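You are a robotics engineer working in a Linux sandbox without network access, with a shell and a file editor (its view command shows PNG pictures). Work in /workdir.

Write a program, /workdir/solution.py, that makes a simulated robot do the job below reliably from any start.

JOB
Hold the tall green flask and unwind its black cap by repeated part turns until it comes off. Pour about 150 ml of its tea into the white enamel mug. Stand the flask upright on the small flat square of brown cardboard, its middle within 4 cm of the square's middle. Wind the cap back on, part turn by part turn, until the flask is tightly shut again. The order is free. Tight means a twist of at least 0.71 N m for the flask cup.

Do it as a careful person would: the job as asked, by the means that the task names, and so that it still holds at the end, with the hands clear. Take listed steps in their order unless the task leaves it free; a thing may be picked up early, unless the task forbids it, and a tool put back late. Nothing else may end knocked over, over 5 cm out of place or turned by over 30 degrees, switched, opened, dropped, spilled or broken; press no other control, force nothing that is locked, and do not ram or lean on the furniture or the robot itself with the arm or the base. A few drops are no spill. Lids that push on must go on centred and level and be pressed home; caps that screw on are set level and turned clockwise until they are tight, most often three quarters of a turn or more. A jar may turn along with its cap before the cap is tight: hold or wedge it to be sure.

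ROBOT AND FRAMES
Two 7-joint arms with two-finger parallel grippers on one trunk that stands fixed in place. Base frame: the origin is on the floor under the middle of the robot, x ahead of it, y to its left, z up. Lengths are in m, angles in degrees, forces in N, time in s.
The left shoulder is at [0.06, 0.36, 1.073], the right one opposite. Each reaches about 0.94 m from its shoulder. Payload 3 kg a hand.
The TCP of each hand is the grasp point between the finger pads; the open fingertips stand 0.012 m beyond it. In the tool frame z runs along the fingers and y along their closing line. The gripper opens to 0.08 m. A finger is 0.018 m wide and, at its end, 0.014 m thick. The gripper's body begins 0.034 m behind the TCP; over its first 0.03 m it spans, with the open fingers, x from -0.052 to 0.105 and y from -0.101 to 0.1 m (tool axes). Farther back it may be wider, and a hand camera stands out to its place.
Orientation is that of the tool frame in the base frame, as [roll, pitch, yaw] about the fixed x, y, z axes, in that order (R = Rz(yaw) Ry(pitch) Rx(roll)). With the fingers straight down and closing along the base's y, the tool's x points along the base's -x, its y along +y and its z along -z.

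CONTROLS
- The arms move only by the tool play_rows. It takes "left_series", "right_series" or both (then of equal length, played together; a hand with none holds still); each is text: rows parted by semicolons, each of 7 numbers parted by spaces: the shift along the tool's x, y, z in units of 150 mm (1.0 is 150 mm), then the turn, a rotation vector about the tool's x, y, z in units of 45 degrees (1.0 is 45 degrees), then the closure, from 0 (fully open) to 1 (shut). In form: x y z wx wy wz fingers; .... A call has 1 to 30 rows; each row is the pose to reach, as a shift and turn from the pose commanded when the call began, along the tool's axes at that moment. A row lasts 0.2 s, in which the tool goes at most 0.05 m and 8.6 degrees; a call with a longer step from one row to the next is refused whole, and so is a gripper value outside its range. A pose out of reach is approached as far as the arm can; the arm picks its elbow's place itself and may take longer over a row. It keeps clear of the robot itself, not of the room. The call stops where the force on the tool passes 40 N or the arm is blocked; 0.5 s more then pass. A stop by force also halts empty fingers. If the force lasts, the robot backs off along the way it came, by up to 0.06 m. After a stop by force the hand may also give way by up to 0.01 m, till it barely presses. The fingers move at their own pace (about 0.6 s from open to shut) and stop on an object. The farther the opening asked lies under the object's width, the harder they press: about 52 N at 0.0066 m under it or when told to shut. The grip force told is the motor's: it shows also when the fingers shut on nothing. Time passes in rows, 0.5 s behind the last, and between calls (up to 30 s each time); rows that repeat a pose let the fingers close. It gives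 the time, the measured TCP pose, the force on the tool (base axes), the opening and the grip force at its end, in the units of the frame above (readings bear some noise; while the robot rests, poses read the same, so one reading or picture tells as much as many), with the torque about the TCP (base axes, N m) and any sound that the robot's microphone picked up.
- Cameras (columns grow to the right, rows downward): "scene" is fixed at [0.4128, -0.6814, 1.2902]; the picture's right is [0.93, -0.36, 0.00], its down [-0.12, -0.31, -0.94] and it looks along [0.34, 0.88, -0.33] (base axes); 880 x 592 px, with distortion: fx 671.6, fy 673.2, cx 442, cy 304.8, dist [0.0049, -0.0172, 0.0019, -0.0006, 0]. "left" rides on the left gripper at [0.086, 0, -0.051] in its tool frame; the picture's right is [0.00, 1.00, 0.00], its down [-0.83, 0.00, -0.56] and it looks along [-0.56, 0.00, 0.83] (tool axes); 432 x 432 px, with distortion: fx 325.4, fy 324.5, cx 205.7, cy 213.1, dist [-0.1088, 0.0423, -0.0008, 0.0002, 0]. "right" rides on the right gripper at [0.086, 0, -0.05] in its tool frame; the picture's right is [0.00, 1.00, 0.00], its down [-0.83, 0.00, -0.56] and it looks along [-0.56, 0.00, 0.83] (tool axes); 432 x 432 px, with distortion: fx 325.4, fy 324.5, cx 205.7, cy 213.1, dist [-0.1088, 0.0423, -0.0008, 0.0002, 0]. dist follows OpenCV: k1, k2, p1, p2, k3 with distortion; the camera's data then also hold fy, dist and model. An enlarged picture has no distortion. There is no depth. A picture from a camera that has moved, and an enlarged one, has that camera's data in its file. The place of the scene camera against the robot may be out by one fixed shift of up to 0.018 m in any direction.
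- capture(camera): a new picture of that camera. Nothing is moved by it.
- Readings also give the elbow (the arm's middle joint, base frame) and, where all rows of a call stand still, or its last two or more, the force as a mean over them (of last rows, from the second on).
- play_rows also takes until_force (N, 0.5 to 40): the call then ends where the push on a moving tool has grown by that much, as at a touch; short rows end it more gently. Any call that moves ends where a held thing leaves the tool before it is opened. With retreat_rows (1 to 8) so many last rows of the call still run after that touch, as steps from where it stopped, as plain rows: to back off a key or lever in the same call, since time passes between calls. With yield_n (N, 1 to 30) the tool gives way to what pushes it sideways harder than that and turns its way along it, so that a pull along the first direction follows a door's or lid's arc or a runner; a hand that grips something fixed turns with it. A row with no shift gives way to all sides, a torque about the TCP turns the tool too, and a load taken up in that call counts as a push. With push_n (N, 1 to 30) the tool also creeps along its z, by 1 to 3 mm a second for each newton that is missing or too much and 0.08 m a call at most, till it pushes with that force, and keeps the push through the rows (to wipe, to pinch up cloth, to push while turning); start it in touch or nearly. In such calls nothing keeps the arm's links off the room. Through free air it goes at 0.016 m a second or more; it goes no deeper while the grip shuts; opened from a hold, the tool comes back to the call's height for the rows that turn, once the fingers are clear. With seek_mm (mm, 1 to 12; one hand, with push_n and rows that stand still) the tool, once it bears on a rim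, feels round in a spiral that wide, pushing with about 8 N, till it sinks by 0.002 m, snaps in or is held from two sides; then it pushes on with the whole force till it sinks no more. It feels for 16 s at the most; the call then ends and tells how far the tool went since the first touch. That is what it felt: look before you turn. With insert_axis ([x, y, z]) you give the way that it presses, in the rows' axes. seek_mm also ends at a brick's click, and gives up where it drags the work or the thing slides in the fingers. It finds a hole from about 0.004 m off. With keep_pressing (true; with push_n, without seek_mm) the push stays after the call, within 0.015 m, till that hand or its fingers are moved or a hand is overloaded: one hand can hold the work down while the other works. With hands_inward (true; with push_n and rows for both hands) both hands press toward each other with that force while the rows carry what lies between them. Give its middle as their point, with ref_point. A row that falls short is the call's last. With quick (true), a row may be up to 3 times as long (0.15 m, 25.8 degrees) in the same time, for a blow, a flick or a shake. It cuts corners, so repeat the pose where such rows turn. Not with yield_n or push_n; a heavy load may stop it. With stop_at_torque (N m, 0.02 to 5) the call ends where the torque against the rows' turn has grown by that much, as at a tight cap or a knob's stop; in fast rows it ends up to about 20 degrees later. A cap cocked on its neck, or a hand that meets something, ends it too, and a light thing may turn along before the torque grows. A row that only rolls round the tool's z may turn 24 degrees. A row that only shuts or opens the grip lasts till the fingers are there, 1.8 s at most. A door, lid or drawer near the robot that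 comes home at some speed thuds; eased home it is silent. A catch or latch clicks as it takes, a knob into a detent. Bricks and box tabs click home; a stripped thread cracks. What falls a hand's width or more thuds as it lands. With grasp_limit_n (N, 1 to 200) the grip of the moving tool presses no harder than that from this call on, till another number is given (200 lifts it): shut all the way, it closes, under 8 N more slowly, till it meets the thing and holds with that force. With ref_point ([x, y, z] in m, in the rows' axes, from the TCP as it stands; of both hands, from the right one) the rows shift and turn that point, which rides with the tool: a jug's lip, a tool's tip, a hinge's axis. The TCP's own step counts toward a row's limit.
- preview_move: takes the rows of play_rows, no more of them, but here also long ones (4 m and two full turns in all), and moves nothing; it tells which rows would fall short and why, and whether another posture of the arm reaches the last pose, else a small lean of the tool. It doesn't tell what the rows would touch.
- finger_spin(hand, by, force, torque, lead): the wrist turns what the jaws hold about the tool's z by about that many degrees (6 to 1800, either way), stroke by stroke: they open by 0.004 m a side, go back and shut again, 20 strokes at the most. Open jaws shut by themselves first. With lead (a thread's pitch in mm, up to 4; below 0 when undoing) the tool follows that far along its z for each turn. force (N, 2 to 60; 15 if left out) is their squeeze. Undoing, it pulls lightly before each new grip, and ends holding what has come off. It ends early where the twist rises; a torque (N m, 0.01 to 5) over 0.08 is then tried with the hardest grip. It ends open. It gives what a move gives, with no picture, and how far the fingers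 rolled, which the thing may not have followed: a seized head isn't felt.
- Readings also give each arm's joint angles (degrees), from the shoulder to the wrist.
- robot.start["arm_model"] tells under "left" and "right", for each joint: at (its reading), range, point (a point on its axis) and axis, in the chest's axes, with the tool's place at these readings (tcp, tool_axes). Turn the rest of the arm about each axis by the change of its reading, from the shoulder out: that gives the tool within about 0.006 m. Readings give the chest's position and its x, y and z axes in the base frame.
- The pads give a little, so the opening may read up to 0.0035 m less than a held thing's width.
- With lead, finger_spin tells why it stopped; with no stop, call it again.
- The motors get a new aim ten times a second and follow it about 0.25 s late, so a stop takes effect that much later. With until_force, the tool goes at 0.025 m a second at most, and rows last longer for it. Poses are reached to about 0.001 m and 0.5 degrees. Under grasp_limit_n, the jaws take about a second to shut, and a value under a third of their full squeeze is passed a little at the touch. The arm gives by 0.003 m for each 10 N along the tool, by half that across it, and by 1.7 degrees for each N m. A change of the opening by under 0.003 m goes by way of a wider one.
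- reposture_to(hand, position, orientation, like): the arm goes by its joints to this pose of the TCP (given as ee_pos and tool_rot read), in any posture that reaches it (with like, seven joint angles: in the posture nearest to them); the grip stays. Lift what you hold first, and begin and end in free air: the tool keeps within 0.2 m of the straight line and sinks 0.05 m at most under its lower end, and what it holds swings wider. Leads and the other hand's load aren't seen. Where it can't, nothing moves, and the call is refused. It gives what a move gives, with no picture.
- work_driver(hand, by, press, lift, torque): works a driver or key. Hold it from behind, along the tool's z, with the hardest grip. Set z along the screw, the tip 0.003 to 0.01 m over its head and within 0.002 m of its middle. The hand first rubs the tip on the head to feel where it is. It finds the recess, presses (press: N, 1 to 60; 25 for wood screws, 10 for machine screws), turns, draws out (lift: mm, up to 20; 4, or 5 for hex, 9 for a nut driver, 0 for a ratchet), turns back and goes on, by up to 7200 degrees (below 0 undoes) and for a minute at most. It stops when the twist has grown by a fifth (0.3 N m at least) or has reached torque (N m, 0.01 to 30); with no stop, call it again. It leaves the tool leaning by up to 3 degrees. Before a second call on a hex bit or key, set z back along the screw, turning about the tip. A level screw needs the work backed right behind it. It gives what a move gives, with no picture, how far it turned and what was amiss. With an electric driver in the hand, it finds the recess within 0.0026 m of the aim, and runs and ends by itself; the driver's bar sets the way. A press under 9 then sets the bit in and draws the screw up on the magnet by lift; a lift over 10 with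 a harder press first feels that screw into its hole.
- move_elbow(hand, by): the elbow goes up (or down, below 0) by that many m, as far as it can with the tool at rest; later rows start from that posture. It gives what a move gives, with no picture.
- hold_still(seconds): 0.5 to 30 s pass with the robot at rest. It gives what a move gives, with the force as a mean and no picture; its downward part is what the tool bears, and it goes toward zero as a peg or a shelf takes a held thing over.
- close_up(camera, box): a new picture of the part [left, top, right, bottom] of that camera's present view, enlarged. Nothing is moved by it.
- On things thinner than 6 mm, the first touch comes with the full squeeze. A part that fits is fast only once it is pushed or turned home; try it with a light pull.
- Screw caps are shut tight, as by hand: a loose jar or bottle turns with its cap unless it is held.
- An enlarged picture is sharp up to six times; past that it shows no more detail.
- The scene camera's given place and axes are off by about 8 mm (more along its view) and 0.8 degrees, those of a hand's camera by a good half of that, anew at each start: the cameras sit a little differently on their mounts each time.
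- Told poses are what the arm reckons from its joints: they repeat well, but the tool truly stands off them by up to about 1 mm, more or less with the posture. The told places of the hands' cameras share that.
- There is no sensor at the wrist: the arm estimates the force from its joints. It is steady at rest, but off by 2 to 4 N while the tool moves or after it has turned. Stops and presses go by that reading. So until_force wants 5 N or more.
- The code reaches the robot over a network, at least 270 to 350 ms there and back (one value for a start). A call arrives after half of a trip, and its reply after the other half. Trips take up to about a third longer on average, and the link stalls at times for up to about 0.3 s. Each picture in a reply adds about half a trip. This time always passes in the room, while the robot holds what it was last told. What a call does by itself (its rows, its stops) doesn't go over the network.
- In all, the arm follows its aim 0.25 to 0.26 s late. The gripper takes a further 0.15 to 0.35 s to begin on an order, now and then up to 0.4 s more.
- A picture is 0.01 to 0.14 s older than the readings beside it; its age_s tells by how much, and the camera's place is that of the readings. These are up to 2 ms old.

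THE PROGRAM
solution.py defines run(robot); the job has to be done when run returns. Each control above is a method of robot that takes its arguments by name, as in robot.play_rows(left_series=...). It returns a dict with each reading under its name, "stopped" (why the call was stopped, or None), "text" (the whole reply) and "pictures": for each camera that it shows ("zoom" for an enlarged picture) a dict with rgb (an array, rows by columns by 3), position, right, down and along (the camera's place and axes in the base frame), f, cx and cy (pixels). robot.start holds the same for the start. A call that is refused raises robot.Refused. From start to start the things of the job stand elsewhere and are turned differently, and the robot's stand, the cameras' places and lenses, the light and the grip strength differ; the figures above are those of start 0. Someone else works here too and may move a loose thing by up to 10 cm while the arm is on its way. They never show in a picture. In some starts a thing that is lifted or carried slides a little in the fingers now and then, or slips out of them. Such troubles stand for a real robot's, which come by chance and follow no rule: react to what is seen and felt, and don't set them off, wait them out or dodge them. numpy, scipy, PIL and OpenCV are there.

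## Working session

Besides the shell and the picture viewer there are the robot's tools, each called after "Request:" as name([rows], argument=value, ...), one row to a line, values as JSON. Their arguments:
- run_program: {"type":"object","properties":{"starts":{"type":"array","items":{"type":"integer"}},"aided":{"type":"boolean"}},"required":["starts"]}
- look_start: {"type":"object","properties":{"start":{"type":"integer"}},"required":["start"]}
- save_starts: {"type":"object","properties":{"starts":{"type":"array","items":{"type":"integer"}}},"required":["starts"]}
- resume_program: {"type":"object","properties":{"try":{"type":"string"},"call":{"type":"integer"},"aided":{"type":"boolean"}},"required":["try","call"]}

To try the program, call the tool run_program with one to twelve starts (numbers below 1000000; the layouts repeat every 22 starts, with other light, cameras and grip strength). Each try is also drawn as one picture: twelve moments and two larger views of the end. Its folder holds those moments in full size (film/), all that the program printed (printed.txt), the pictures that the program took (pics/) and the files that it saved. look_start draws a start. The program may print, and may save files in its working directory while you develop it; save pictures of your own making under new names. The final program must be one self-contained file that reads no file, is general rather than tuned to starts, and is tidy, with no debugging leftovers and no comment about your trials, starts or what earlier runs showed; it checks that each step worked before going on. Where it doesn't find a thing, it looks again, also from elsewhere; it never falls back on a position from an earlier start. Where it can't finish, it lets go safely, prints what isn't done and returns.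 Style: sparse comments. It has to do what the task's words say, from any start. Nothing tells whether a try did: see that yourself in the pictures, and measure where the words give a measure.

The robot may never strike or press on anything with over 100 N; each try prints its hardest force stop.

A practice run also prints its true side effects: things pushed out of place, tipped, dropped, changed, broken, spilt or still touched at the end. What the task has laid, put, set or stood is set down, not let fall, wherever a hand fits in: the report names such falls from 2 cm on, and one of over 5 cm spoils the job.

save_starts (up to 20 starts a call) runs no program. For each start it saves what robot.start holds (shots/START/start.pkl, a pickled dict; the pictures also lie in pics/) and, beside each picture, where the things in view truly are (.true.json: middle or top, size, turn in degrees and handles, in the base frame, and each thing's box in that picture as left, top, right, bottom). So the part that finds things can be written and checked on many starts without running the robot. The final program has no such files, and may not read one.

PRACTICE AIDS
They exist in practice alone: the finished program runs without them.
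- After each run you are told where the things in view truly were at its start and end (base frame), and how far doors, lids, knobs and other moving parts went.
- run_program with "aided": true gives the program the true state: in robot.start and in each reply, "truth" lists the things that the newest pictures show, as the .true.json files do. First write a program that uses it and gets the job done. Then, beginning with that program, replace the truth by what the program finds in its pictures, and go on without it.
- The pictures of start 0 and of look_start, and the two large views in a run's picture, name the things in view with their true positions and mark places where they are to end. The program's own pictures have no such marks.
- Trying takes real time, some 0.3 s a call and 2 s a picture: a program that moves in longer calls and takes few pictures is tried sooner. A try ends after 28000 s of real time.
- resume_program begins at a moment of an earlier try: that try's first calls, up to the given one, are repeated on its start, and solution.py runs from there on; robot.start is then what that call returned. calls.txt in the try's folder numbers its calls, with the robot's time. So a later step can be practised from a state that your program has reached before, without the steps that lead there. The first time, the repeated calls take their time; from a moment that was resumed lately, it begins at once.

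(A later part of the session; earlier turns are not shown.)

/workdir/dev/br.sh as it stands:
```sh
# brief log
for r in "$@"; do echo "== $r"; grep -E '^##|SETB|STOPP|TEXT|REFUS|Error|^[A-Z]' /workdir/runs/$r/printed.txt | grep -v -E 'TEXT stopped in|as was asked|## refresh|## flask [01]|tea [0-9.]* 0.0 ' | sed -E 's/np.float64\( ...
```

```bash
cd /workdir && sed -n 420,800p solution.py
```

```text
SHOULDERS = {"left": np.array([0.06, 0.36, 1.073]), "right": np.array([0.06, -0.36, 1.073])}
HAND_CAMERA = np.array([0.086, 0.0, -0.051])
MOST_STRETCH = 0.695
FOOT_IN_HAND = np.array([-0.147, 0.0, 0.006])
CAP_MIDDLE = CAP_TOP - CAP_HEIGHT / 2
CAP_CLEAR = 0.085
CARRY = 0.018
SWING = 40
LEAD = 0.004
TEA_ML = 150
TRIES = 4
TIGHT, LOOSE, OFF = "tight", "loose", "off"

# Balls (x, y, z, radius in the tool frame) that cover the fingers, palm, camera and wrist.
HAND_BALLS = np.array([(0, y, 0, 0.012) for y in (-0.05, 0.05)]
                      + [(0, y, -0.064, 0.036) for y in (-0.075, -0.025, 0.025, 0.075)]
                      + [(0.088, 0, -0.062, 0.028), (0, 0, -0.13, 0.07), (0, 0, -0.21, 0.085)])


class Setback(Exception):
    """A step did not work out; it may be begun again till its tries are used up."""
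    tries = 1


class Slip(Setback):
    tries = 0.4


def stretch(hand, tcp, axes):
    """Distance from the shoulder to the wrist for this pose."""
    wrist = (tcp - SHOULDERS[hand]) @ axes - [0, 0, 0.207]
    return np.hypot(norm(wrist[:2]) - 0.088, wrist[2])


def side_axes(foot):
    """Axes of the right hand on an upright flask at this place: x up, z toward the flask."""
    reach = foot - SHOULDERS["right"]
    along = level(bearing(reach) + np.interp(norm(reach[:2]), [0.39, 0.52, 0.85, 0.92], [62, 36, 33, 24]))
    return np.c_[UP, np.cross(along, UP), along]


def side_posture(foot):
    """Joint angles for that grasp; on a long reach the elbow is tucked in, clear of the shelving."""
    tuck = np.interp(apart(foot, SHOULDERS["right"]), [0.65, 0.8], [3, 27])
    return [tuck, 10, -tuck, 130, 115 + tuck / 5, 65, 25]


def cap_grasp(middle, frame, roll, slant=0):
    """The left hand on a cap whose axis is the frame's x: rolled about it, then slanted off it."""
    axes = np.c_[frame[:, 2], frame[:, 1], -frame[:, 0]] @ turn(UP, roll) @ turn([0, 1, 0], slant)
    along = 0.016 if abs(slant) <= 90 else -0.016
    back = min(0.022 * abs(np.sin(np.radians(slant))) - 0.01, 0.007)
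    return middle + along * frame[:, 0] - back * axes[:, 2], axes


def within_reach(tcp, axes):
    """The pose, drawn toward the left shoulder as far as that arm needs."""
    while stretch("left", tcp, axes) > MOST_STRETCH:
        tcp = tcp + 0.005 * unit(SHOULDERS["left"] + 0.1 * UP - tcp)
    return tcp, axes


def overhead(tcp, axes):
    """The pose, raised above the flask's height."""
    return within_reach(np.r_[tcp[:2], max(tcp[2], BENCH_Z + 0.36)], axes)


def heading(axes):
    """How far the left hand is turned about the vertical; its wrist's stop is near 0 and 360."""
    return (bearing(axes[:, 1]) + 180) % 360


def hand_balls(tcp, axes):
    return np.c_[tcp + HAND_BALLS[:, :3] @ axes.T, HAND_BALLS[:, 3]]


class Arm:
    """One arm; `readings` holds the robot's latest reply and is shared by both."""

    def __init__(self, robot, name, readings):
        self.robot, self.name, self.readings = robot, name, readings
        self.closure = 0
        picture = robot.start["pictures"][name]
        mount, share = calibrate_mount(picture, self.tcp, self.axes)
        self.mount = mount if share > 0.5 else np.zeros(6)
        self.first_view, self.first_pose = View(picture, self.mount), (self.tcp, self.axes)
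        self.first_posture = self.reading("joint angles")

    def reading(self, key):
        return np.array(self.readings[f"{self.name}_{key}"], float)

    @property
    def tcp(self):
        return self.reading("ee_pos")

    @property
    def axes(self):
        return Rotation.from_euler("xyz", self.reading("tool_rot"), degrees=True).as_matrix()

    @property
    def stopped(self):
        return self.readings["stopped"]

    @property
    def holding(self):
        return self.closure == 1 and 0.062 < self.reading("finger_gap") < 0.078

    def play(self, rows, **options):
        """Rows of shift (m), turn (degrees) and closure, in the tool's axes."""
        scaled = np.array(rows, float) / [0.15, 0.15, 0.15, 45, 45, 45, 1]
        series = ";".join(" ".join(f"{v:.5f}" for v in row) for row in scaled)
        self.readings.update(self.robot.play_rows(**{f"{self.name}_series": series}, **options))
        self.closure = rows[-1][6]

    def grip(self, closure, **options):
        self.play([[0, 0, 0, 0, 0, 0, closure]], **options)

    def path(self, poses, step):
        """Poses one row apart, on straight lines from here through these."""
        path = [(self.tcp, self.axes)]
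        for tcp, axes in poses:
            start, start_axes = path[-1]
            spin = Rotation.from_matrix(start_axes.T @ axes).as_rotvec(degrees=True)
            count = int(max(norm(tcp - start) / step, norm(spin) / 7.5)) + 1
            path += [(start + t * (tcp - start), start_axes @ turn(spin, t))
                     for t in np.arange(1, count + 1) / count]
        return path[1:]

    def follow(self, poses, step=0.035, **options):
        """Go through the poses; tells whether the last one was reached."""
        path = self.path(poses, step)
        for first in range(0, len(path), 30):
            part = path[first:first + 30]
            self.play([[*(tcp - self.tcp) @ self.axes,
                        *Rotation.from_matrix(self.axes.T @ axes).as_rotvec(degrees=True), self.closure]
                       for tcp, axes in part], **options)
            if self.stopped or not self.is_at(*part[-1]):
                return False
        return True

    def is_at(self, tcp, axes):
        return norm(tcp - self.tcp) < 0.005 and Rotation.from_matrix(self.axes.T @ axes).magnitude() < 0.04

    def move(self, *poses, **options):
        if not self.follow(poses, **options):
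            raise Setback(f"the {self.name} arm stopped short ({self.stopped or 'out of reach'})")

    def reposture(self, tcp, axes, like):
        angles = Rotation.from_matrix(axes).as_euler("xyz", degrees=True)
        self.readings.update(self.robot.reposture_to(hand=self.name, position=tcp.tolist(),
                                                     orientation=angles.tolist(), like=[float(q) for q in like]))

    def view(self):
        return View(self.robot.capture(camera=self.name)["pictures"][self.name], self.mount)

    def close_up(self, point, half):
        first, (tcp, axes) = self.first_view, self.first_pose
        point = tcp + axes @ ((point - self.tcp) @ self.axes)
        size = min(half * first.focal[0] / norm(point - first.eye), 200)
        middle = np.clip(first.project(point), size, first.size - size)
        box = [int(v) for v in (*middle - size, *middle + size)]
        return View(self.robot.close_up(camera=self.name, box=box)["pictures"]["zoom"], self.mount)


def rolls(start, end, step, closure, lead=0.0, shift=0.0):
    """Rows that roll about the tool's z, following a thread of this lead."""
    angles = np.linspace(start, end, int(np.ceil(abs(end - start) / step)) + 1)[1:]
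    return [[0, 0, shift + lead * (a - start) / 360, 0, 0, a, closure] for a in angles]


# ---------------------------------------------------------------- the job

class Job:
    def __init__(self, robot):
        self.robot = robot
        readings = dict(robot.start)
        self.left, self.right = Arm(robot, "left", readings), Arm(robot, "right", readings)
        self.flask = self.rim = self.card = self.station = None
        self.overview = [self.left.first_view, self.right.first_view]
        self.foot_in_hand, self.grip_seen = FOOT_IN_HAND, False
        self.cap, self.seat, self.slant = TIGHT, None, 0
        self.poured, self.pour_angle, self.tipped = 0.0, 66.0, 0.0
        self.stood = False
        self.failures = Counter()

    @property
    def filled(self):
        return self.poured >= TEA_ML - 16

    def next_step(self):
        """The most pressing step that is due and has not been given up, or None."""
        pouring = not self.filled and max(self.failures[self.uncap], self.failures[self.pour]) < TRIES
        due = {self.survey: True} if self.station is None else {
            self.fetch_cap: self.cap == OFF and not self.left.holding,
            self.uncap: pouring and self.cap != OFF,
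            self.pour: pouring,
            self.seat_cap: self.cap == OFF and self.left.holding and abs(self.slant) <= 90,
            self.lay_cap: self.cap == OFF and self.left.holding,
            self.tighten: self.cap == LOOSE,
            self.stand: not self.stood}
        return next((step for step in due if due[step] and self.failures[step] < TRIES), None)

    # Finding things

    def survey(self):
        views = self.overview
        scene = View(self.robot.start["pictures"]["scene"])
        others = [(self.right, -0.05, -35), (self.left, -0.08, -35), (self.left, 0.1, 0), (self.right, 0.08, 20)]
        while True:
            self.flask = spot_flask(views[-3:] + [scene], (0.65, -0.15), 0.7, 0.01)
            if self.flask is not None:
                self.rim = spot_mug(views, self.flask, 0.33)
                self.card = spot_card(views, self.flask, 0.4)
                if self.rim is not None and self.card is not None:
                    break
            if not others:
                raise Setback("the flask, the mug or the cardboard is not to be seen")
            arm, shift, angle = others.pop(0)
            arm.follow([(arm.first_pose[0] + [0, shift, 0], turn(UP, angle) @ arm.first_pose[1])])
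            views.append(arm.view())
        self.choose_station()

    def choose_station(self):
        """The cap is worked on the cardboard, unless the left hand reaches the flask better where it is."""
        own, card = (apart(spot, SHOULDERS["left"]) for spot in (self.flask, self.card))
        clear = apart(self.flask, self.card) > 0.1
        self.station = self.flask if clear and card > max(own, 0.78) else self.card

    def refresh(self, view):
        """Take note if this view shows the mug or the cardboard at a new place."""
        rim, card = spot_mug([view], self.rim, 0.13), spot_card([view], self.card, 0.22, 0.6)
        if rim is not None and apart(rim, self.rim) > 0.012:
            self.rim = rim
        if card is not None and apart(card, self.card) > 0.015:
            self.card = card

    def watch(self, target, side):
        """Point the left camera down at the target, past the cap, from about this side."""
        choices = []
        for off in range(-20, 100, 5):
            for steep in (52, 46):
                sight = -np.cos(np.radians(steep)) * level(side + off) - np.sin(np.radians(steep)) * UP
                eye = target + sight * max(BENCH_Z + 0.41 - target[2], 0.3) / sight[2]
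                across = level(side + off - 90)
                axes = np.c_[across, np.cross(sight, across), sight] @ turn([0, 1, 0], 13)
                tcp = eye - axes @ HAND_CAMERA
                excess = max(stretch("left", tcp, axes) - 0.68, 0)
                choices.append((abs(off) + 2 * (52 - steep) + 5000 * excess, tcp, axes))
        self.swing_left(*min(choices, key=lambda c: c[0])[1:])

    def swing_left(self, tcp, axes):
        """Move the left hand in free air, within its reach and turning the way its wrist has room for."""
        left = self.left
        if left.is_at(*within_reach(tcp, axes)):
            return
        now, then = heading(left.axes), heading(axes)
        halfway = overhead((left.tcp + tcp) / 2, turn(UP, (now + then) / 2 + 90) @ np.diag([-1, 1, -1]))
        path = left.path([halfway] * int(abs(then - now) > 130) + [(tcp, axes)], 0.02 if left.holding else 0.04)
        left.move(*[within_reach(*pose) for pose in path], step=0.045)

    def raise_left(self):
        """Take the left hand back along its fingers and up; it lets go of all but the loose cap."""
        left = self.left
        if left.closure and not (self.cap == OFF and left.holding):
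            left.grip(0)
        if left.tcp[2] < BENCH_Z + 0.295:
            way = UP if left.closure else -left.axes[:, 2]
            back = left.tcp + min(0.075, BENCH_Z + 0.32 - left.tcp[2]) * way, left.axes
            left.move(back, overhead(*back), step=0.015 if left.holding else 0.035)

    def rest_left(self):
        """Raise the left hand and, if it is empty, bring the arm back to its first posture."""
        left = self.left
        self.raise_left()
        if not left.holding and not left.is_at(*left.first_pose):
            left.follow([overhead(left.tcp, left.axes)])
            left.reposture(*left.first_pose, left.first_posture)

    # The flask

    def grasp_flask(self):
        """Close in on the flask from the side, looking anew at each stage, and grip it."""
        right = self.right
        axis, stages = UP, [(0.2, 0.16), (0.13, 0.04), (0.06, 0.0)]

        def behind(distance, above=0.0):
            axes = turn(np.cross(UP, axis), 57.3) @ side_axes(self.flask)
            return self.flask + axes @ (np.array([above, 0, -distance]) - FOOT_IN_HAND), axes

        stage = 0 if right.axes[2, 2] < -0.5 else 1
        if stage == 0:
            right.reposture(*behind(*stages[0]), side_posture(self.flask))
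        for _ in range(10):
            view = right.view()
            found = fit_flask(view, self.flask)
            if found is None:
                rough = spot_flask([view], self.flask, 0.14, 0.005)
                found = None if rough is None else fit_flask(view, rough)
            self.refresh(view)
            if found is None:
                if stage == 0:
                    raise Setback("the flask is not where it was")
                stage -= 1
            else:
                shift = apart(found[0], self.flask)
                self.flask, axis = found if stage else (found[0] + 0.13 * found[1] * [1, 1, 0], UP)
                if stage == 2 and shift < 0.012:
                    break
                stage = 2 if stage and shift < 0.03 else 1
            tcp, axes = behind(*stages[stage])
            back = max((right.tcp - tcp) @ axes[:, 2], 0) * right.axes[:, 2]
            right.move((right.tcp - back, right.axes), (tcp, axes))
        else:
            raise Setback("the flask does not stay in place")
        right.move(behind(0.05), behind(0.0), step=0.012)
        right.grip(1)
        if not right.holding:
            raise Setback("the fingers missed the flask")
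        self.foot_in_hand, self.grip_seen = FOOT_IN_HAND, False
        self.flask_is_firm()

    def flask_is_firm(self):
        """Measure where the flask sits in the hand; tells whether that is still a good grip."""
        right = self.right
        if not right.holding:
            return False
        shoulder = fit_held_flask(right.view(), right.tcp, right.axes, self.cap != OFF)
        if shoulder is None:
            return not self.grip_seen
        self.foot_in_hand, self.grip_seen = shoulder * [1, 0, 1] - [SHOULDER_HEIGHT, 0, 0], True
        return norm(self.foot_in_hand - FOOT_IN_HAND) < 0.009

    def secure_flask(self):
        if not self.flask_is_firm():
            self.release_flask()
            self.grasp_flask()

    def release_flask(self):
        right = self.right
        if right.holding:
            self.tip(0)
            self.flask = np.r_[self.foot[:2], BENCH_Z]
            self.set_down(self.flask)
        if right.closure:
            right.grip(0)
            right.move((right.tcp - 0.085 * right.axes[:, 2], right.axes), step=0.012)

    @property
    def foot(self):
        return self.right.tcp + self.right.axes @ self.foot_in_hand

    def hand_pose(self, foot, axes):
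        return foot - axes @ self.foot_in_hand, axes

    def move_flask(self, *places, **options):
        self.right.move(*[self.hand_pose(*place) for place in places], **options)

    def carry(self, goal):
        """Carry the flask upright, just over the bench and round the mug, checking the grip often."""
        start = self.foot
        first = bearing(start - self.rim)
        sweep = (bearing(goal - self.rim) - first + 180) % 360 - 180
        arc = self.rim + 0.125 * level(first + np.linspace(0, sweep, int(abs(sweep) / 35) + 2)[1:-1])
        corners = [np.r_[point[:2], BENCH_Z + CARRY] for point in (start, *arc, goal)]
        for a, b in zip(corners, corners[1:]):
            feet = np.linspace(a, b, int(norm(b - a) / 0.035) + 2)
            for leg in zip(feet, feet[1:]):
                self.move_flask(*[(foot, side_axes(foot)) for foot in leg], step=0.02)
                if not self.flask_is_firm() or (not self.grip_seen and self.flask_hangs_low()):
                    raise Slip("the flask slid in the fingers")

    def flask_hangs_low(self):
        """Feel for the bench, for when the camera sits too near the flask to show the grip."""
        right = self.right
        right.follow([(right.tcp - 0.011 * UP, right.axes)], step=0.003, until_force=8)
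        return bool(right.stopped)

    def set_down(self, goal):
        right = self.right
        upright = side_axes(goal)
```

```bash
cd /workdir && sed -n 800,1190p solution.py
```

```text
        upright = side_axes(goal)
        if right.axes[2, 0] < 0.9995:
            self.move_flask((self.foot + 0.002 * UP, upright))
        for _ in range(3):
            right.follow([self.hand_pose(goal - 0.007 * UP, upright)], step=0.002, until_force=8)
            if not right.stopped or self.foot[2] < goal[2] + 0.005:
                break

    def present_flask(self):
        """Rest the flask on the bench, leaning as far as the left hand needs to reach its top."""
        if apart(self.foot, self.station) > 0.012:
            self.carry(self.station)
        self.set_down(np.r_[self.foot[:2], self.station[2]])
        foot, upright = self.foot, side_axes(self.station)
        hinge = level(bearing(SHOULDERS["left"] - foot) + 90)
        for lean in range(0, 25, 2):
            place = foot + 0.0007 * lean * UP, turn(hinge, lean) @ upright
            if stretch("left", *self.cap_pose(CAP_CLEAR, 0, *place)) < MOST_STRETCH:
                break
        if lean:
            self.move_flask(place)
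        if not self.flask_is_firm():
            raise Slip("the flask slid in the fingers")
        return self.foot, self.right.axes

    # The cap

    @staticmethod
    def cap_pose(above, roll, foot, frame):
        """The left hand on the flask's axis, its camera turned away from the right hand."""
        return cap_grasp(foot + (CAP_MIDDLE + above) * frame[:, 0], frame, roll)

    def beside_neck(self, tcp, axes):
        """The same pose moved sideways off the neck, away from the right hand."""
        return within_reach(tcp + 0.09 * self.right.axes[:, 2], axes)

    def grip_cap(self, roll):
        """Take hold of the cap on the flask, coming from above unless the fingers are around it."""
        left, right = self.left, self.right
        if norm(left.tcp - self.cap_pose(0, roll, self.foot, right.axes)[0]) > 0.03:
            self.secure_flask()
            place = self.present_flask()
            self.swing_left(*self.cap_pose(CAP_CLEAR, roll, *place))
            left.move(self.cap_pose(0.045, roll, *place))
            left.move(self.cap_pose(0, roll, *place), until_force=22)
        else:
            left.move(self.cap_pose(0.002, roll, self.foot, right.axes))
        left.grip(1, grasp_limit_n=200)
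        if not left.holding:
            raise Setback("the fingers missed the cap")

    def swing_back(self, tcp, axes, closure=1):
        """Let go of the cap, roll back to this pose and grip it again."""
        left = self.left
        roll = Rotation.from_matrix(left.axes.T @ axes).as_rotvec(degrees=True)[2]
        sink = (tcp - left.tcp) @ left.axes[:, 2]
        left.play([[0, 0, 0, 0, 0, 0, 0], [0, 0, sink, 0, 0, 0, 0], *rolls(0, roll, 21, 0, shift=sink),
                   [0, 0, sink, 0, 0, roll, closure]], grasp_limit_n=200)

    def twist(self):
        """The torque between the two hands about the flask's axis."""
        return (self.left.reading("ft_torque") - self.right.reading("ft_torque")) @ self.right.axes[:, 0] / 2

    def uncap(self):
        left, right = self.left, self.right
        self.secure_flask()
        if self.cap == TIGHT:
            self.choose_station()
            self.grip_cap(SWING)
            self.cap = LOOSE
            left.play(rolls(0, -12, 3, 1) + rolls(-12, -2 * SWING, 18, 1, LEAD))
        else:
            self.grip_cap(-SWING)
        for _ in range(12):
            if left.stopped:
                raise Setback("the cap jams")
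            seat = left.tcp
            left.play([[0, 0, -0.005, 0, 0, 0, 1]] * 2)
            if (seat - left.tcp) @ left.axes[:, 2] > 0.0033:
                break
            left.play([[0, 0, 0.005, 0, 0, 0, 1], [0, 0, 0.005, 0, 0, 0, 0]]
                      + rolls(0, 2 * SWING, 20, 0, shift=0.005) + [[0, 0, 0.005, 0, 0, 2 * SWING, 1]]
                      + rolls(2 * SWING, 0, 20, 1, LEAD, shift=0.005))
        else:
            raise Setback("the cap does not come off")
        tcp, axes = (seat - right.tcp) @ right.axes, right.axes.T @ left.axes
        clear = seat + (CAP_CLEAR - LEAD) * right.axes[:, 0], left.axes
        if not left.follow([clear], until_force=15) and left.holding:
            left.follow([(seat, left.axes)], until_force=15)
            raise Setback("the cap does not come clear of the neck")
        self.cap, self.slant = OFF, 0
        self.flask_is_firm()
        self.seat = tcp - self.foot_in_hand, axes
        if left.holding:
            left.follow([self.beside_neck(*clear)], step=0.02)

    def seat_cap(self):
        """Lower the cap over the neck, feeling for the way in if it meets the rim."""
        left = self.left
        self.secure_flask()
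        foot, frame = self.present_flask()
        seat, axes, axis = foot + frame @ self.seat[0], frame @ self.seat[1], frame[:, 0]
        clear = seat + (CAP_CLEAR - LEAD) * axis, axes
        if self.slant:
            self.swing_left(*overhead(clear[0] + 0.1 * (axis - axes[:, 2]), axes))
        else:
            self.swing_left(*self.beside_neck(*clear))
        left.move(clear, step=0.02)
        left.move(clear)
        for width in (6, 10, 0):
            left.follow([(left.tcp - ((left.tcp - seat) @ axis + 0.003) * axis, axes)], step=0.004, until_force=8)
            if not left.holding:
                raise Slip("the cap slipped out")
            if (left.tcp - seat) @ axis < 0.025:
                break
            if not width:
                left.move(clear)
                raise Setback("the cap does not go over the neck")
            left.play([[0, 0, 0, 0, 0, 0, 1]] * 5, push_n=6, seek_mm=width, insert_axis=(-axis @ axes).tolist())
        self.cap = LOOSE
        left.grip(0)
        if self.slant:
            self.rest_left()

    def tighten(self):
        """Run the cap down with a light grip, then turn it home in small steps, weighing the twist."""
        left = self.left
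        self.grip_cap(-SWING)
        seat, axes = self.cap_pose(0.002, -SWING, self.foot, self.right.axes)
        axis = -axes[:, 2]
        for _ in range(10):
            left.play(rolls(0, 2 * SWING, 14, 1), push_n=5, stop_at_torque=0.4, grasp_limit_n=18)
            if left.stopped:
                break
            self.swing_back(seat, axes)
        else:
            raise Setback("the cap's thread does not take")
        self.swing_back(seat - 0.002 * axis, axes, 0)
        left.play([[0, 0, 0, 0, 0, 3, 0]] * 4)
        slack = self.twist()
        left.grip(1)
        for count in range(30):
            left.play([[0, 0, 0, 0, 0, 2, 1]] * 3)
            twist = self.twist() - slack
            if twist > 1.15 or (count > 8 and twist < 0.3):
                break
        left.grip(0)
        if twist < 0.95:
            raise Setback("the cap is not tight")
        self.cap = TIGHT
        left.move((seat + (CAP_CLEAR - LEAD) * axis, left.axes))

    # A cap that has slipped out

    @staticmethod
    def resting_poses(place):
        """The ways in which the cap can rest here: on the bench, or cocked on the flask's neck."""
        if place[2] > BENCH_Z + 0.1:
            return [(place, turn(level(way), tilt) @ UP) for way in range(0, 360, 20) for tilt in (5, 15, 25, 35)]
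        return ([(np.r_[place[:2], BENCH_Z + CAP_HEIGHT / 2], axis) for axis in (UP, -UP)]
                + [(np.r_[place[:2], BENCH_Z + CAP_RADIUS], axis) for axis in level(np.arange(0, 360, 6))])

    def find_cap(self):
        left = self.left
        neck = self.foot + (FLASK_HEIGHT + 0.02) * self.right.axes[:, 0]
        places = np.vstack([grid(self.station, 0.6, BENCH_Z + 0.035, 0.005).reshape(-1, 3),
                            grid(neck, 0.03, neck[2], 0.005).reshape(-1, 3)])
        places = places[abs(apart(places, SHOULDERS["left"]) - 0.7) < 0.22]
        for least, angle in product((0.7, 0.45), (0, -35, 40)):
            way = bearing(self.rim - left.first_pose[0]) + 35 + angle
            self.swing_left(left.first_pose[0], turn(UP, way) @ left.first_pose[1])
            place = spot_cap(left.view(), places, least)
            if place is not None:
                first = left.close_up(place, 0.16)
                self.watch(place, bearing(first.eye - place) - 50)
                found = fit_cap([first, left.close_up(place, 0.16)], self.resting_poses(place), 0.35)
                if found is not None:
                    return found
                places = places[norm(places - place) > 0.04]
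        raise Setback("the cap is not to be seen")

    def has_room(self, tcp, axes):
        """Whether the left hand reaches this pose clear of the bench, the flask, the mug and the right hand."""
        hover = tcp - 0.07 * axes[:, 2]
        if axes[2, 2] > -0.55 or not 50 < heading(axes) < 330:
            return False
        if max(stretch("left", spot, axes) for spot in (tcp, hover, tcp + 0.075 * UP)) > MOST_STRETCH:
            return False
        wrist = tcp - 0.21 * axes[:, 2]
        elbow = (wrist + SHOULDERS["left"]) / 2 + 0.1 * UP
        ways = [np.linspace(spot, overhead(spot, axes)[0], 4) for spot in (hover, tcp + 0.075 * UP)]
        own = np.vstack([hand_balls(spot, axes) for spot in np.vstack([tcp, *ways])]
                        + [np.linspace([*wrist, 0.1], [*elbow, 0.07], 5)[1:]])
        flask = [[*self.foot + height * self.right.axes[:, 0], 0.045] for height in np.linspace(0.02, 0.215, 6)]
        others = np.vstack([hand_balls(self.right.tcp, self.right.axes), flask, [*self.rim - 0.04 * UP, 0.066]])
        gaps = norm(own[:, None, :3] - others[:, :3]) - own[:, None, 3] - others[:, 3]
        return gaps.min() > 0 and (own[:, 2] - own[:, 3]).min() > BENCH_Z + 0.008

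    def plan_grasp(self, middle, axis):
        """The steepest grasp that has room, if possible one that leaves the open end free."""
        frame, grasps = frame_about(axis), []
        for roll, slant in product(range(0, 360, 10), range(-140, 141, 10)):
            tcp, axes = cap_grasp(middle, frame, roll, slant)
            if self.has_room(tcp, axes):
                cost = (abs(slant) > 90) + axes[2, 2] + 0.1 * (slant > 0) - 0.02 * (axes * self.left.axes).sum()
                grasps.append((cost, tcp, axes, slant))
        if not grasps:
            raise Setback("the cap lies out of reach")
        return min(grasps, key=lambda grasp: grasp[0])[1:]

    def fetch_cap(self):
        left = self.left
        self.rest_left()
        view, neck = self.right.view(), self.foot + self.right.axes @ [SHOULDER_HEIGHT + 0.018, 0, -NECK_RADIUS]
        if sample(view.green, view.project([neck]))[0] < 0.1:
            self.cap = LOOSE
            return
        middle, axis = self.find_cap()
        aside = self.rim + 0.14 * level(bearing(self.pour_place(0)[0] - self.rim) + 35)
        if middle[2] < BENCH_Z + 0.1 and apart(aside, middle) > apart(self.foot, middle) + 0.02:
            self.secure_flask()
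            self.carry(aside)
        tcp, axes, self.slant = self.plan_grasp(middle, axis)
        hover = tcp - 0.07 * axes[:, 2], axes
        self.swing_left(*overhead(*hover))
        left.move(hover)
        closer = fit_cap([left.view()], [pose for pose in self.resting_poses(middle) if pose[1] @ axis > 0.93], 0.37)
        if closer is not None:
            spin = turn(np.cross(axis, closer[1]), 57.3)
            tcp, axes = closer[0] + spin @ (tcp - middle), spin @ axes
        left.move((tcp - 0.065 * axes[:, 2], axes))
        left.follow([(tcp, axes)], until_force=15)
        if norm(left.tcp - tcp) < 0.006:
            left.grip(1, grasp_limit_n=200)
        if not left.holding:
            raise Setback("the fingers missed the cap")
        short = (left.tcp - tcp) @ axes * [1, 0, 1]
        tcp, axes = cap_grasp([CAP_MIDDLE + LEAD, 0, 0], np.eye(3), 160 if self.slant > 0 else -25, self.slant)
        self.seat = tcp + axes @ short, axes
        self.raise_left()

    def lay_cap(self):
        """Set the cap on bare wood near the left arm: on its side if it is held by its open end."""
        left = self.left
        self.failures[self.lay_cap] += 1
        places = bare_places(self.overview, self.station)
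        places = sorted(places[apart(places, self.foot) > 0.15], key=lambda p: apart(p, SHOULDERS["left"]))
        lying = [(level(way) - np.tan(np.radians(dip)) * UP, CAP_RADIUS + 0.0003 * dip)
                 for dip in (0, 10, 20) for way in range(0, 360, 30)]
        rests = lying if abs(self.slant) > 40 else [(UP, CAP_HEIGHT / 2)]
        poses = (cap_grasp(place + height * UP, frame_about(unit(axis)), roll, self.slant)
                 for place, (axis, height), roll in product(places, rests, range(0, 360, 90)))
        tcp, axes = next((pose for pose in poses if self.has_room(*pose)), (None, None))
        if tcp is None:
            raise Setback("there is no room to put the cap down")
        self.swing_left(*overhead(tcp, axes))
        left.move((tcp + 0.1 * UP, axes), (tcp + 0.05 * UP, axes))
        left.follow([(tcp - 0.007 * UP, axes)], step=0.003, until_force=7)
        left.grip(0)
        self.raise_left()

    # Pouring

    def pour_place(self, angle):
        """The flask tipped by this angle: as low as it clears the mug and the bench."""
        pivot = self.rim
        for _ in range(4):
            upright = side_axes(pivot)
            pivot = self.rim * [1, 1, 0] - 0.115 * upright[:, 1]
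        frame = upright @ turn(UP, angle)
        underside = [(x, BODY_RADIUS, 0) for x in np.linspace(0, 0.197, 20)]
        underside += [(x, NECK_RADIUS, 0) for x in np.linspace(0.2, FLASK_HEIGHT, 7)]
        hand = [(x, y, z) for x in (-0.022, 0, 0.022) for y, z in ((0.066, 0), (0.07, -0.034), (0.103, -0.034))]
        foot = pivot - 0.15 * frame[:, 0]
        hull = foot + np.vstack([underside, hand - self.foot_in_hand]) @ frame.T
        floor = BENCH_Z + np.interp(apart(hull, self.rim), [0.052, 0.075], [RIM_HEIGHT + 0.016, CARRY])
        return foot + (floor - hull[:, 2]).max() * UP, frame

    def tip(self, angle):
        if angle or self.tipped:
            angles = np.linspace(self.tipped, angle, int(abs(angle - self.tipped) / 7) + 2)[1:]
            self.tipped = angle
            self.move_flask(*map(self.pour_place, angles))

    def sees_mug(self, side):
        """Aim the left camera at the mug, following it if it has moved; tells whether it is in sight."""
        for _ in range(3):
            self.watch(self.rim - 0.02 * UP, bearing(self.pour_place(0)[1][:, 2]) + side)
            view = self.left.close_up(self.rim, 0.08)
            rim = spot_mug([view], self.rim, 0.03)
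            rim = None if rim is None else fit_rim(view, rim, 0.002)
            if rim is not None:
                self.rim = rim
                return True
            rim = spot_mug([self.left.view()], self.rim, 0.15)
            if rim is None:
                break
            self.rim = rim
        return False

    def approach_mug(self):
        self.sees_mug(25)
        for side in (25, 25, 0, 60, 25):
            self.carry(self.pour_place(0)[0])
            if self.sees_mug(side) and apart(self.foot, self.pour_place(0)[0]) < 0.005:
                return
        raise Setback("the mug is not to be seen")

    def gauge(self):
        view = self.left.close_up(self.rim - 0.01 * UP, 0.065)
        rim = fit_rim(view, self.rim)
        if rim is None or apart(rim, self.rim) > 0.004:
            raise Setback("the mug is not where it was")
        volume = tea_volume(view, rim)
        if volume is None or volume < self.poured - 25:
            raise Setback("the tea's level is not to be seen")
        gain, self.poured = max(volume - self.poured, 0), volume
        return gain

    def pour(self):
        self.secure_flask()
        self.approach_mug()
        try:
            self.tip(self.pour_angle)
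            if not self.flask_is_firm():
                raise Slip("the flask slid in the fingers")
            gain = self.gauge()
            while self.tipped < 100 and self.poured + 0.6 * min(gain, 15) < TEA_ML - 7:
                wanted = np.clip(0.4 * (TEA_ML - self.poured), 5, 30)
                self.pour_angle = self.tipped
                self.tip(self.tipped + np.clip((wanted - 0.7 * gain) / 15, -1, 1.2 if self.poured else 2))
                gain = self.gauge()
        finally:
            self.tip(0)
        self.gauge()
        print(f"The mug holds about {self.poured:.0f} ml.")
        if not self.filled:
            raise Setback("too little tea is in the mug")

    # Putting the flask away

    def stand(self):
        right = self.right
        self.watch(self.card, bearing(side_axes(self.card)[:, 2]) + 40)
        self.refresh(self.left.view())
        self.secure_flask()
        if apart(self.foot, self.card) > 0.012:
            self.carry(self.card)
        self.release_flask()
        right.move((right.tcp - 0.06 * right.axes[:, 2] + 0.04 * UP, right.axes))
        views = [right.view(), self.left.view()]
        found, card = fit_flask(views[0], self.flask), spot_card(views, self.card, 0.2, 0.3)
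        if card is not None:
            self.card = card
        if found is None or apart(found[0], self.card) > 0.03:
            raise Setback("the flask does not stand on the cardboard")
        self.stood = True

    def withdraw(self):
        """Leave the flask standing on the bench, with both hands clear of it."""
        for retreat in (self.raise_left, self.release_flask):
            self.attempt(retreat)

    def attempt(self, step):
        try:
            step()
            return True
        except (Setback, self.robot.Refused) as setback:
            print(f"{step.__name__}: {setback}")
            self.failures[step] += getattr(setback, "tries", 1)
            return False


def run(robot):
    job = Job(robot)
    for _ in range(50):
        step = job.next_step()
        if step is None:
            break
        if not job.attempt(step):
            job.attempt(job.rest_left)
    job.withdraw()
    for done, part in ((job.filled, "the tea is not poured"), (job.cap == TIGHT, "the flask is not tightly shut"),
                       (job.stood, "the flask is not on the cardboard")):
        if not done:
            print(f"Not done: {part}.")
```

```bash
cd /workdir && W=110 sh dev/br.sh 040_start2042 | head -70; python3 -m pyflakes solution.py 2>&1 | head
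```

```text
== 040_start2042
STEP survey None None None
STEP uncap [ 0.64 -0.05 0.8 ] [ 0.752 -0.184 0.879] [ 0.606 -0.19 0.804]|flask 2 (([ 0.648 , -0.0479, 0.8 ]), ([-0., 0., 1.])) (([-0.1, 0.2]), 0.93)|held [37.8 0.3 14.6] 0.37 0.02|held [32.2 -0.2 16.1] 0.29 0.02|held [50. -1.5 2. ] 0.0 0.02|held [46. -1.5 2. ] 0.0 0.02|held [52. -1.5 2. ] 0.0 0.02|held [34.9 0.3 15.5] 0.33 0.02|held [33.8 -0.1 15.4] 0.35 0.02|rest -0.0003|lean 6|held [52. -1.5 2. ] 0.0 0.02|pull 0.0018|pull 0.0019|pull 0.0021|pull 0.0018|pull 0.0042|held [44.1 -1.3 5.7] 0.63 0.11|seat [ 0.2434 -0.0013 0.0006]
STEP pour [ 0.648 -0.0479 0.8 ] [ 0.752 -0.184 0.879] [ 0.606 -0.19 0.804]|held [43.9 -1.3 6. ] 0.63 0.11|mug [ 0.7484 -0.186 0.8781] [0.92]|held [44.3 -1.1 5.6] 0.59 0.1|held [44.8 -1. 5. ] 0.63 0.1|held [43.9 -1.2 5. ] 0.63 0.1|mug [ 0.7487 -0.1858 0.8784] [0.84]|held [42.3 -0. 6.1] 0.63 0.11|tea 84.0 5 0.27|tea 85.2 20 0.43|tea 86.4 61 0.53|tea 86.5 98 0.64|tea 86.1 113 0.68|tea 86.4 118 0.7|tea 87.1 127 0.63|tea 87.2 130 0.54|tea 87.6 145 0.71|tea 0 164 0.38|The mug holds about 164 ml.
STEP seat_cap [ 0.648 -0.0479 0.8 ] [ 0.7487 -0.1858 0.8784] [ 0.606 -0.19 0.804]|held [42.8 -0.4 5.2] 0.56 0.09|held [47.2 -3.8 0.4] 0.37 0.1|SETBACK seat_cap the flask slid in the fingers
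STEP seat_cap [ 0.648 -0.0479 0.8 ] [ 0.7487 -0.1858 0.8784] [ 0.606 -0.19 0.804]|held [42.9 0.1 5.1] 0.56 0.08|held [44.4 -1.9 4.4] 0.56 0.09|held [43.5 -1.1 4.8] 0.56 0.09|rest 0.0012|lean 6|held [43.4 -0.3 5. ] 0.63 0.09|seated -0.0007
STEP tighten [ 0.648 -0.0479 0.8 ] [ 0.7487 -0.1858 0.8784] [ 0.606 -0.19 0.804]| STOPPED stopped in row 4 (left hand): the torque grew by the amount asked; the commanded pose is now the meas|tw 0.73|tw 1.29
STEP stand [ 0.648 -0.0479 0.8 ] [ 0.7487 -0.1858 0.8784] [ 0.606 -0.19 0.804]|held [52. 1.5 4. ] 0.0 0.02|flask 2 (([ 0.6073, -0.1935, 0.8 ]), ([-0., 0., 1.])) (([0.2, 0.8]), 0.83)|held [48. -0.3 12.5] 0.22 0.03|end (([ 0.6096, -0.1914, 0.8 ]), ([-0., 0., 1.])) [ 0.606 -0.188 0.804] 0.3085|
python3.13: No module named pyflakes
```

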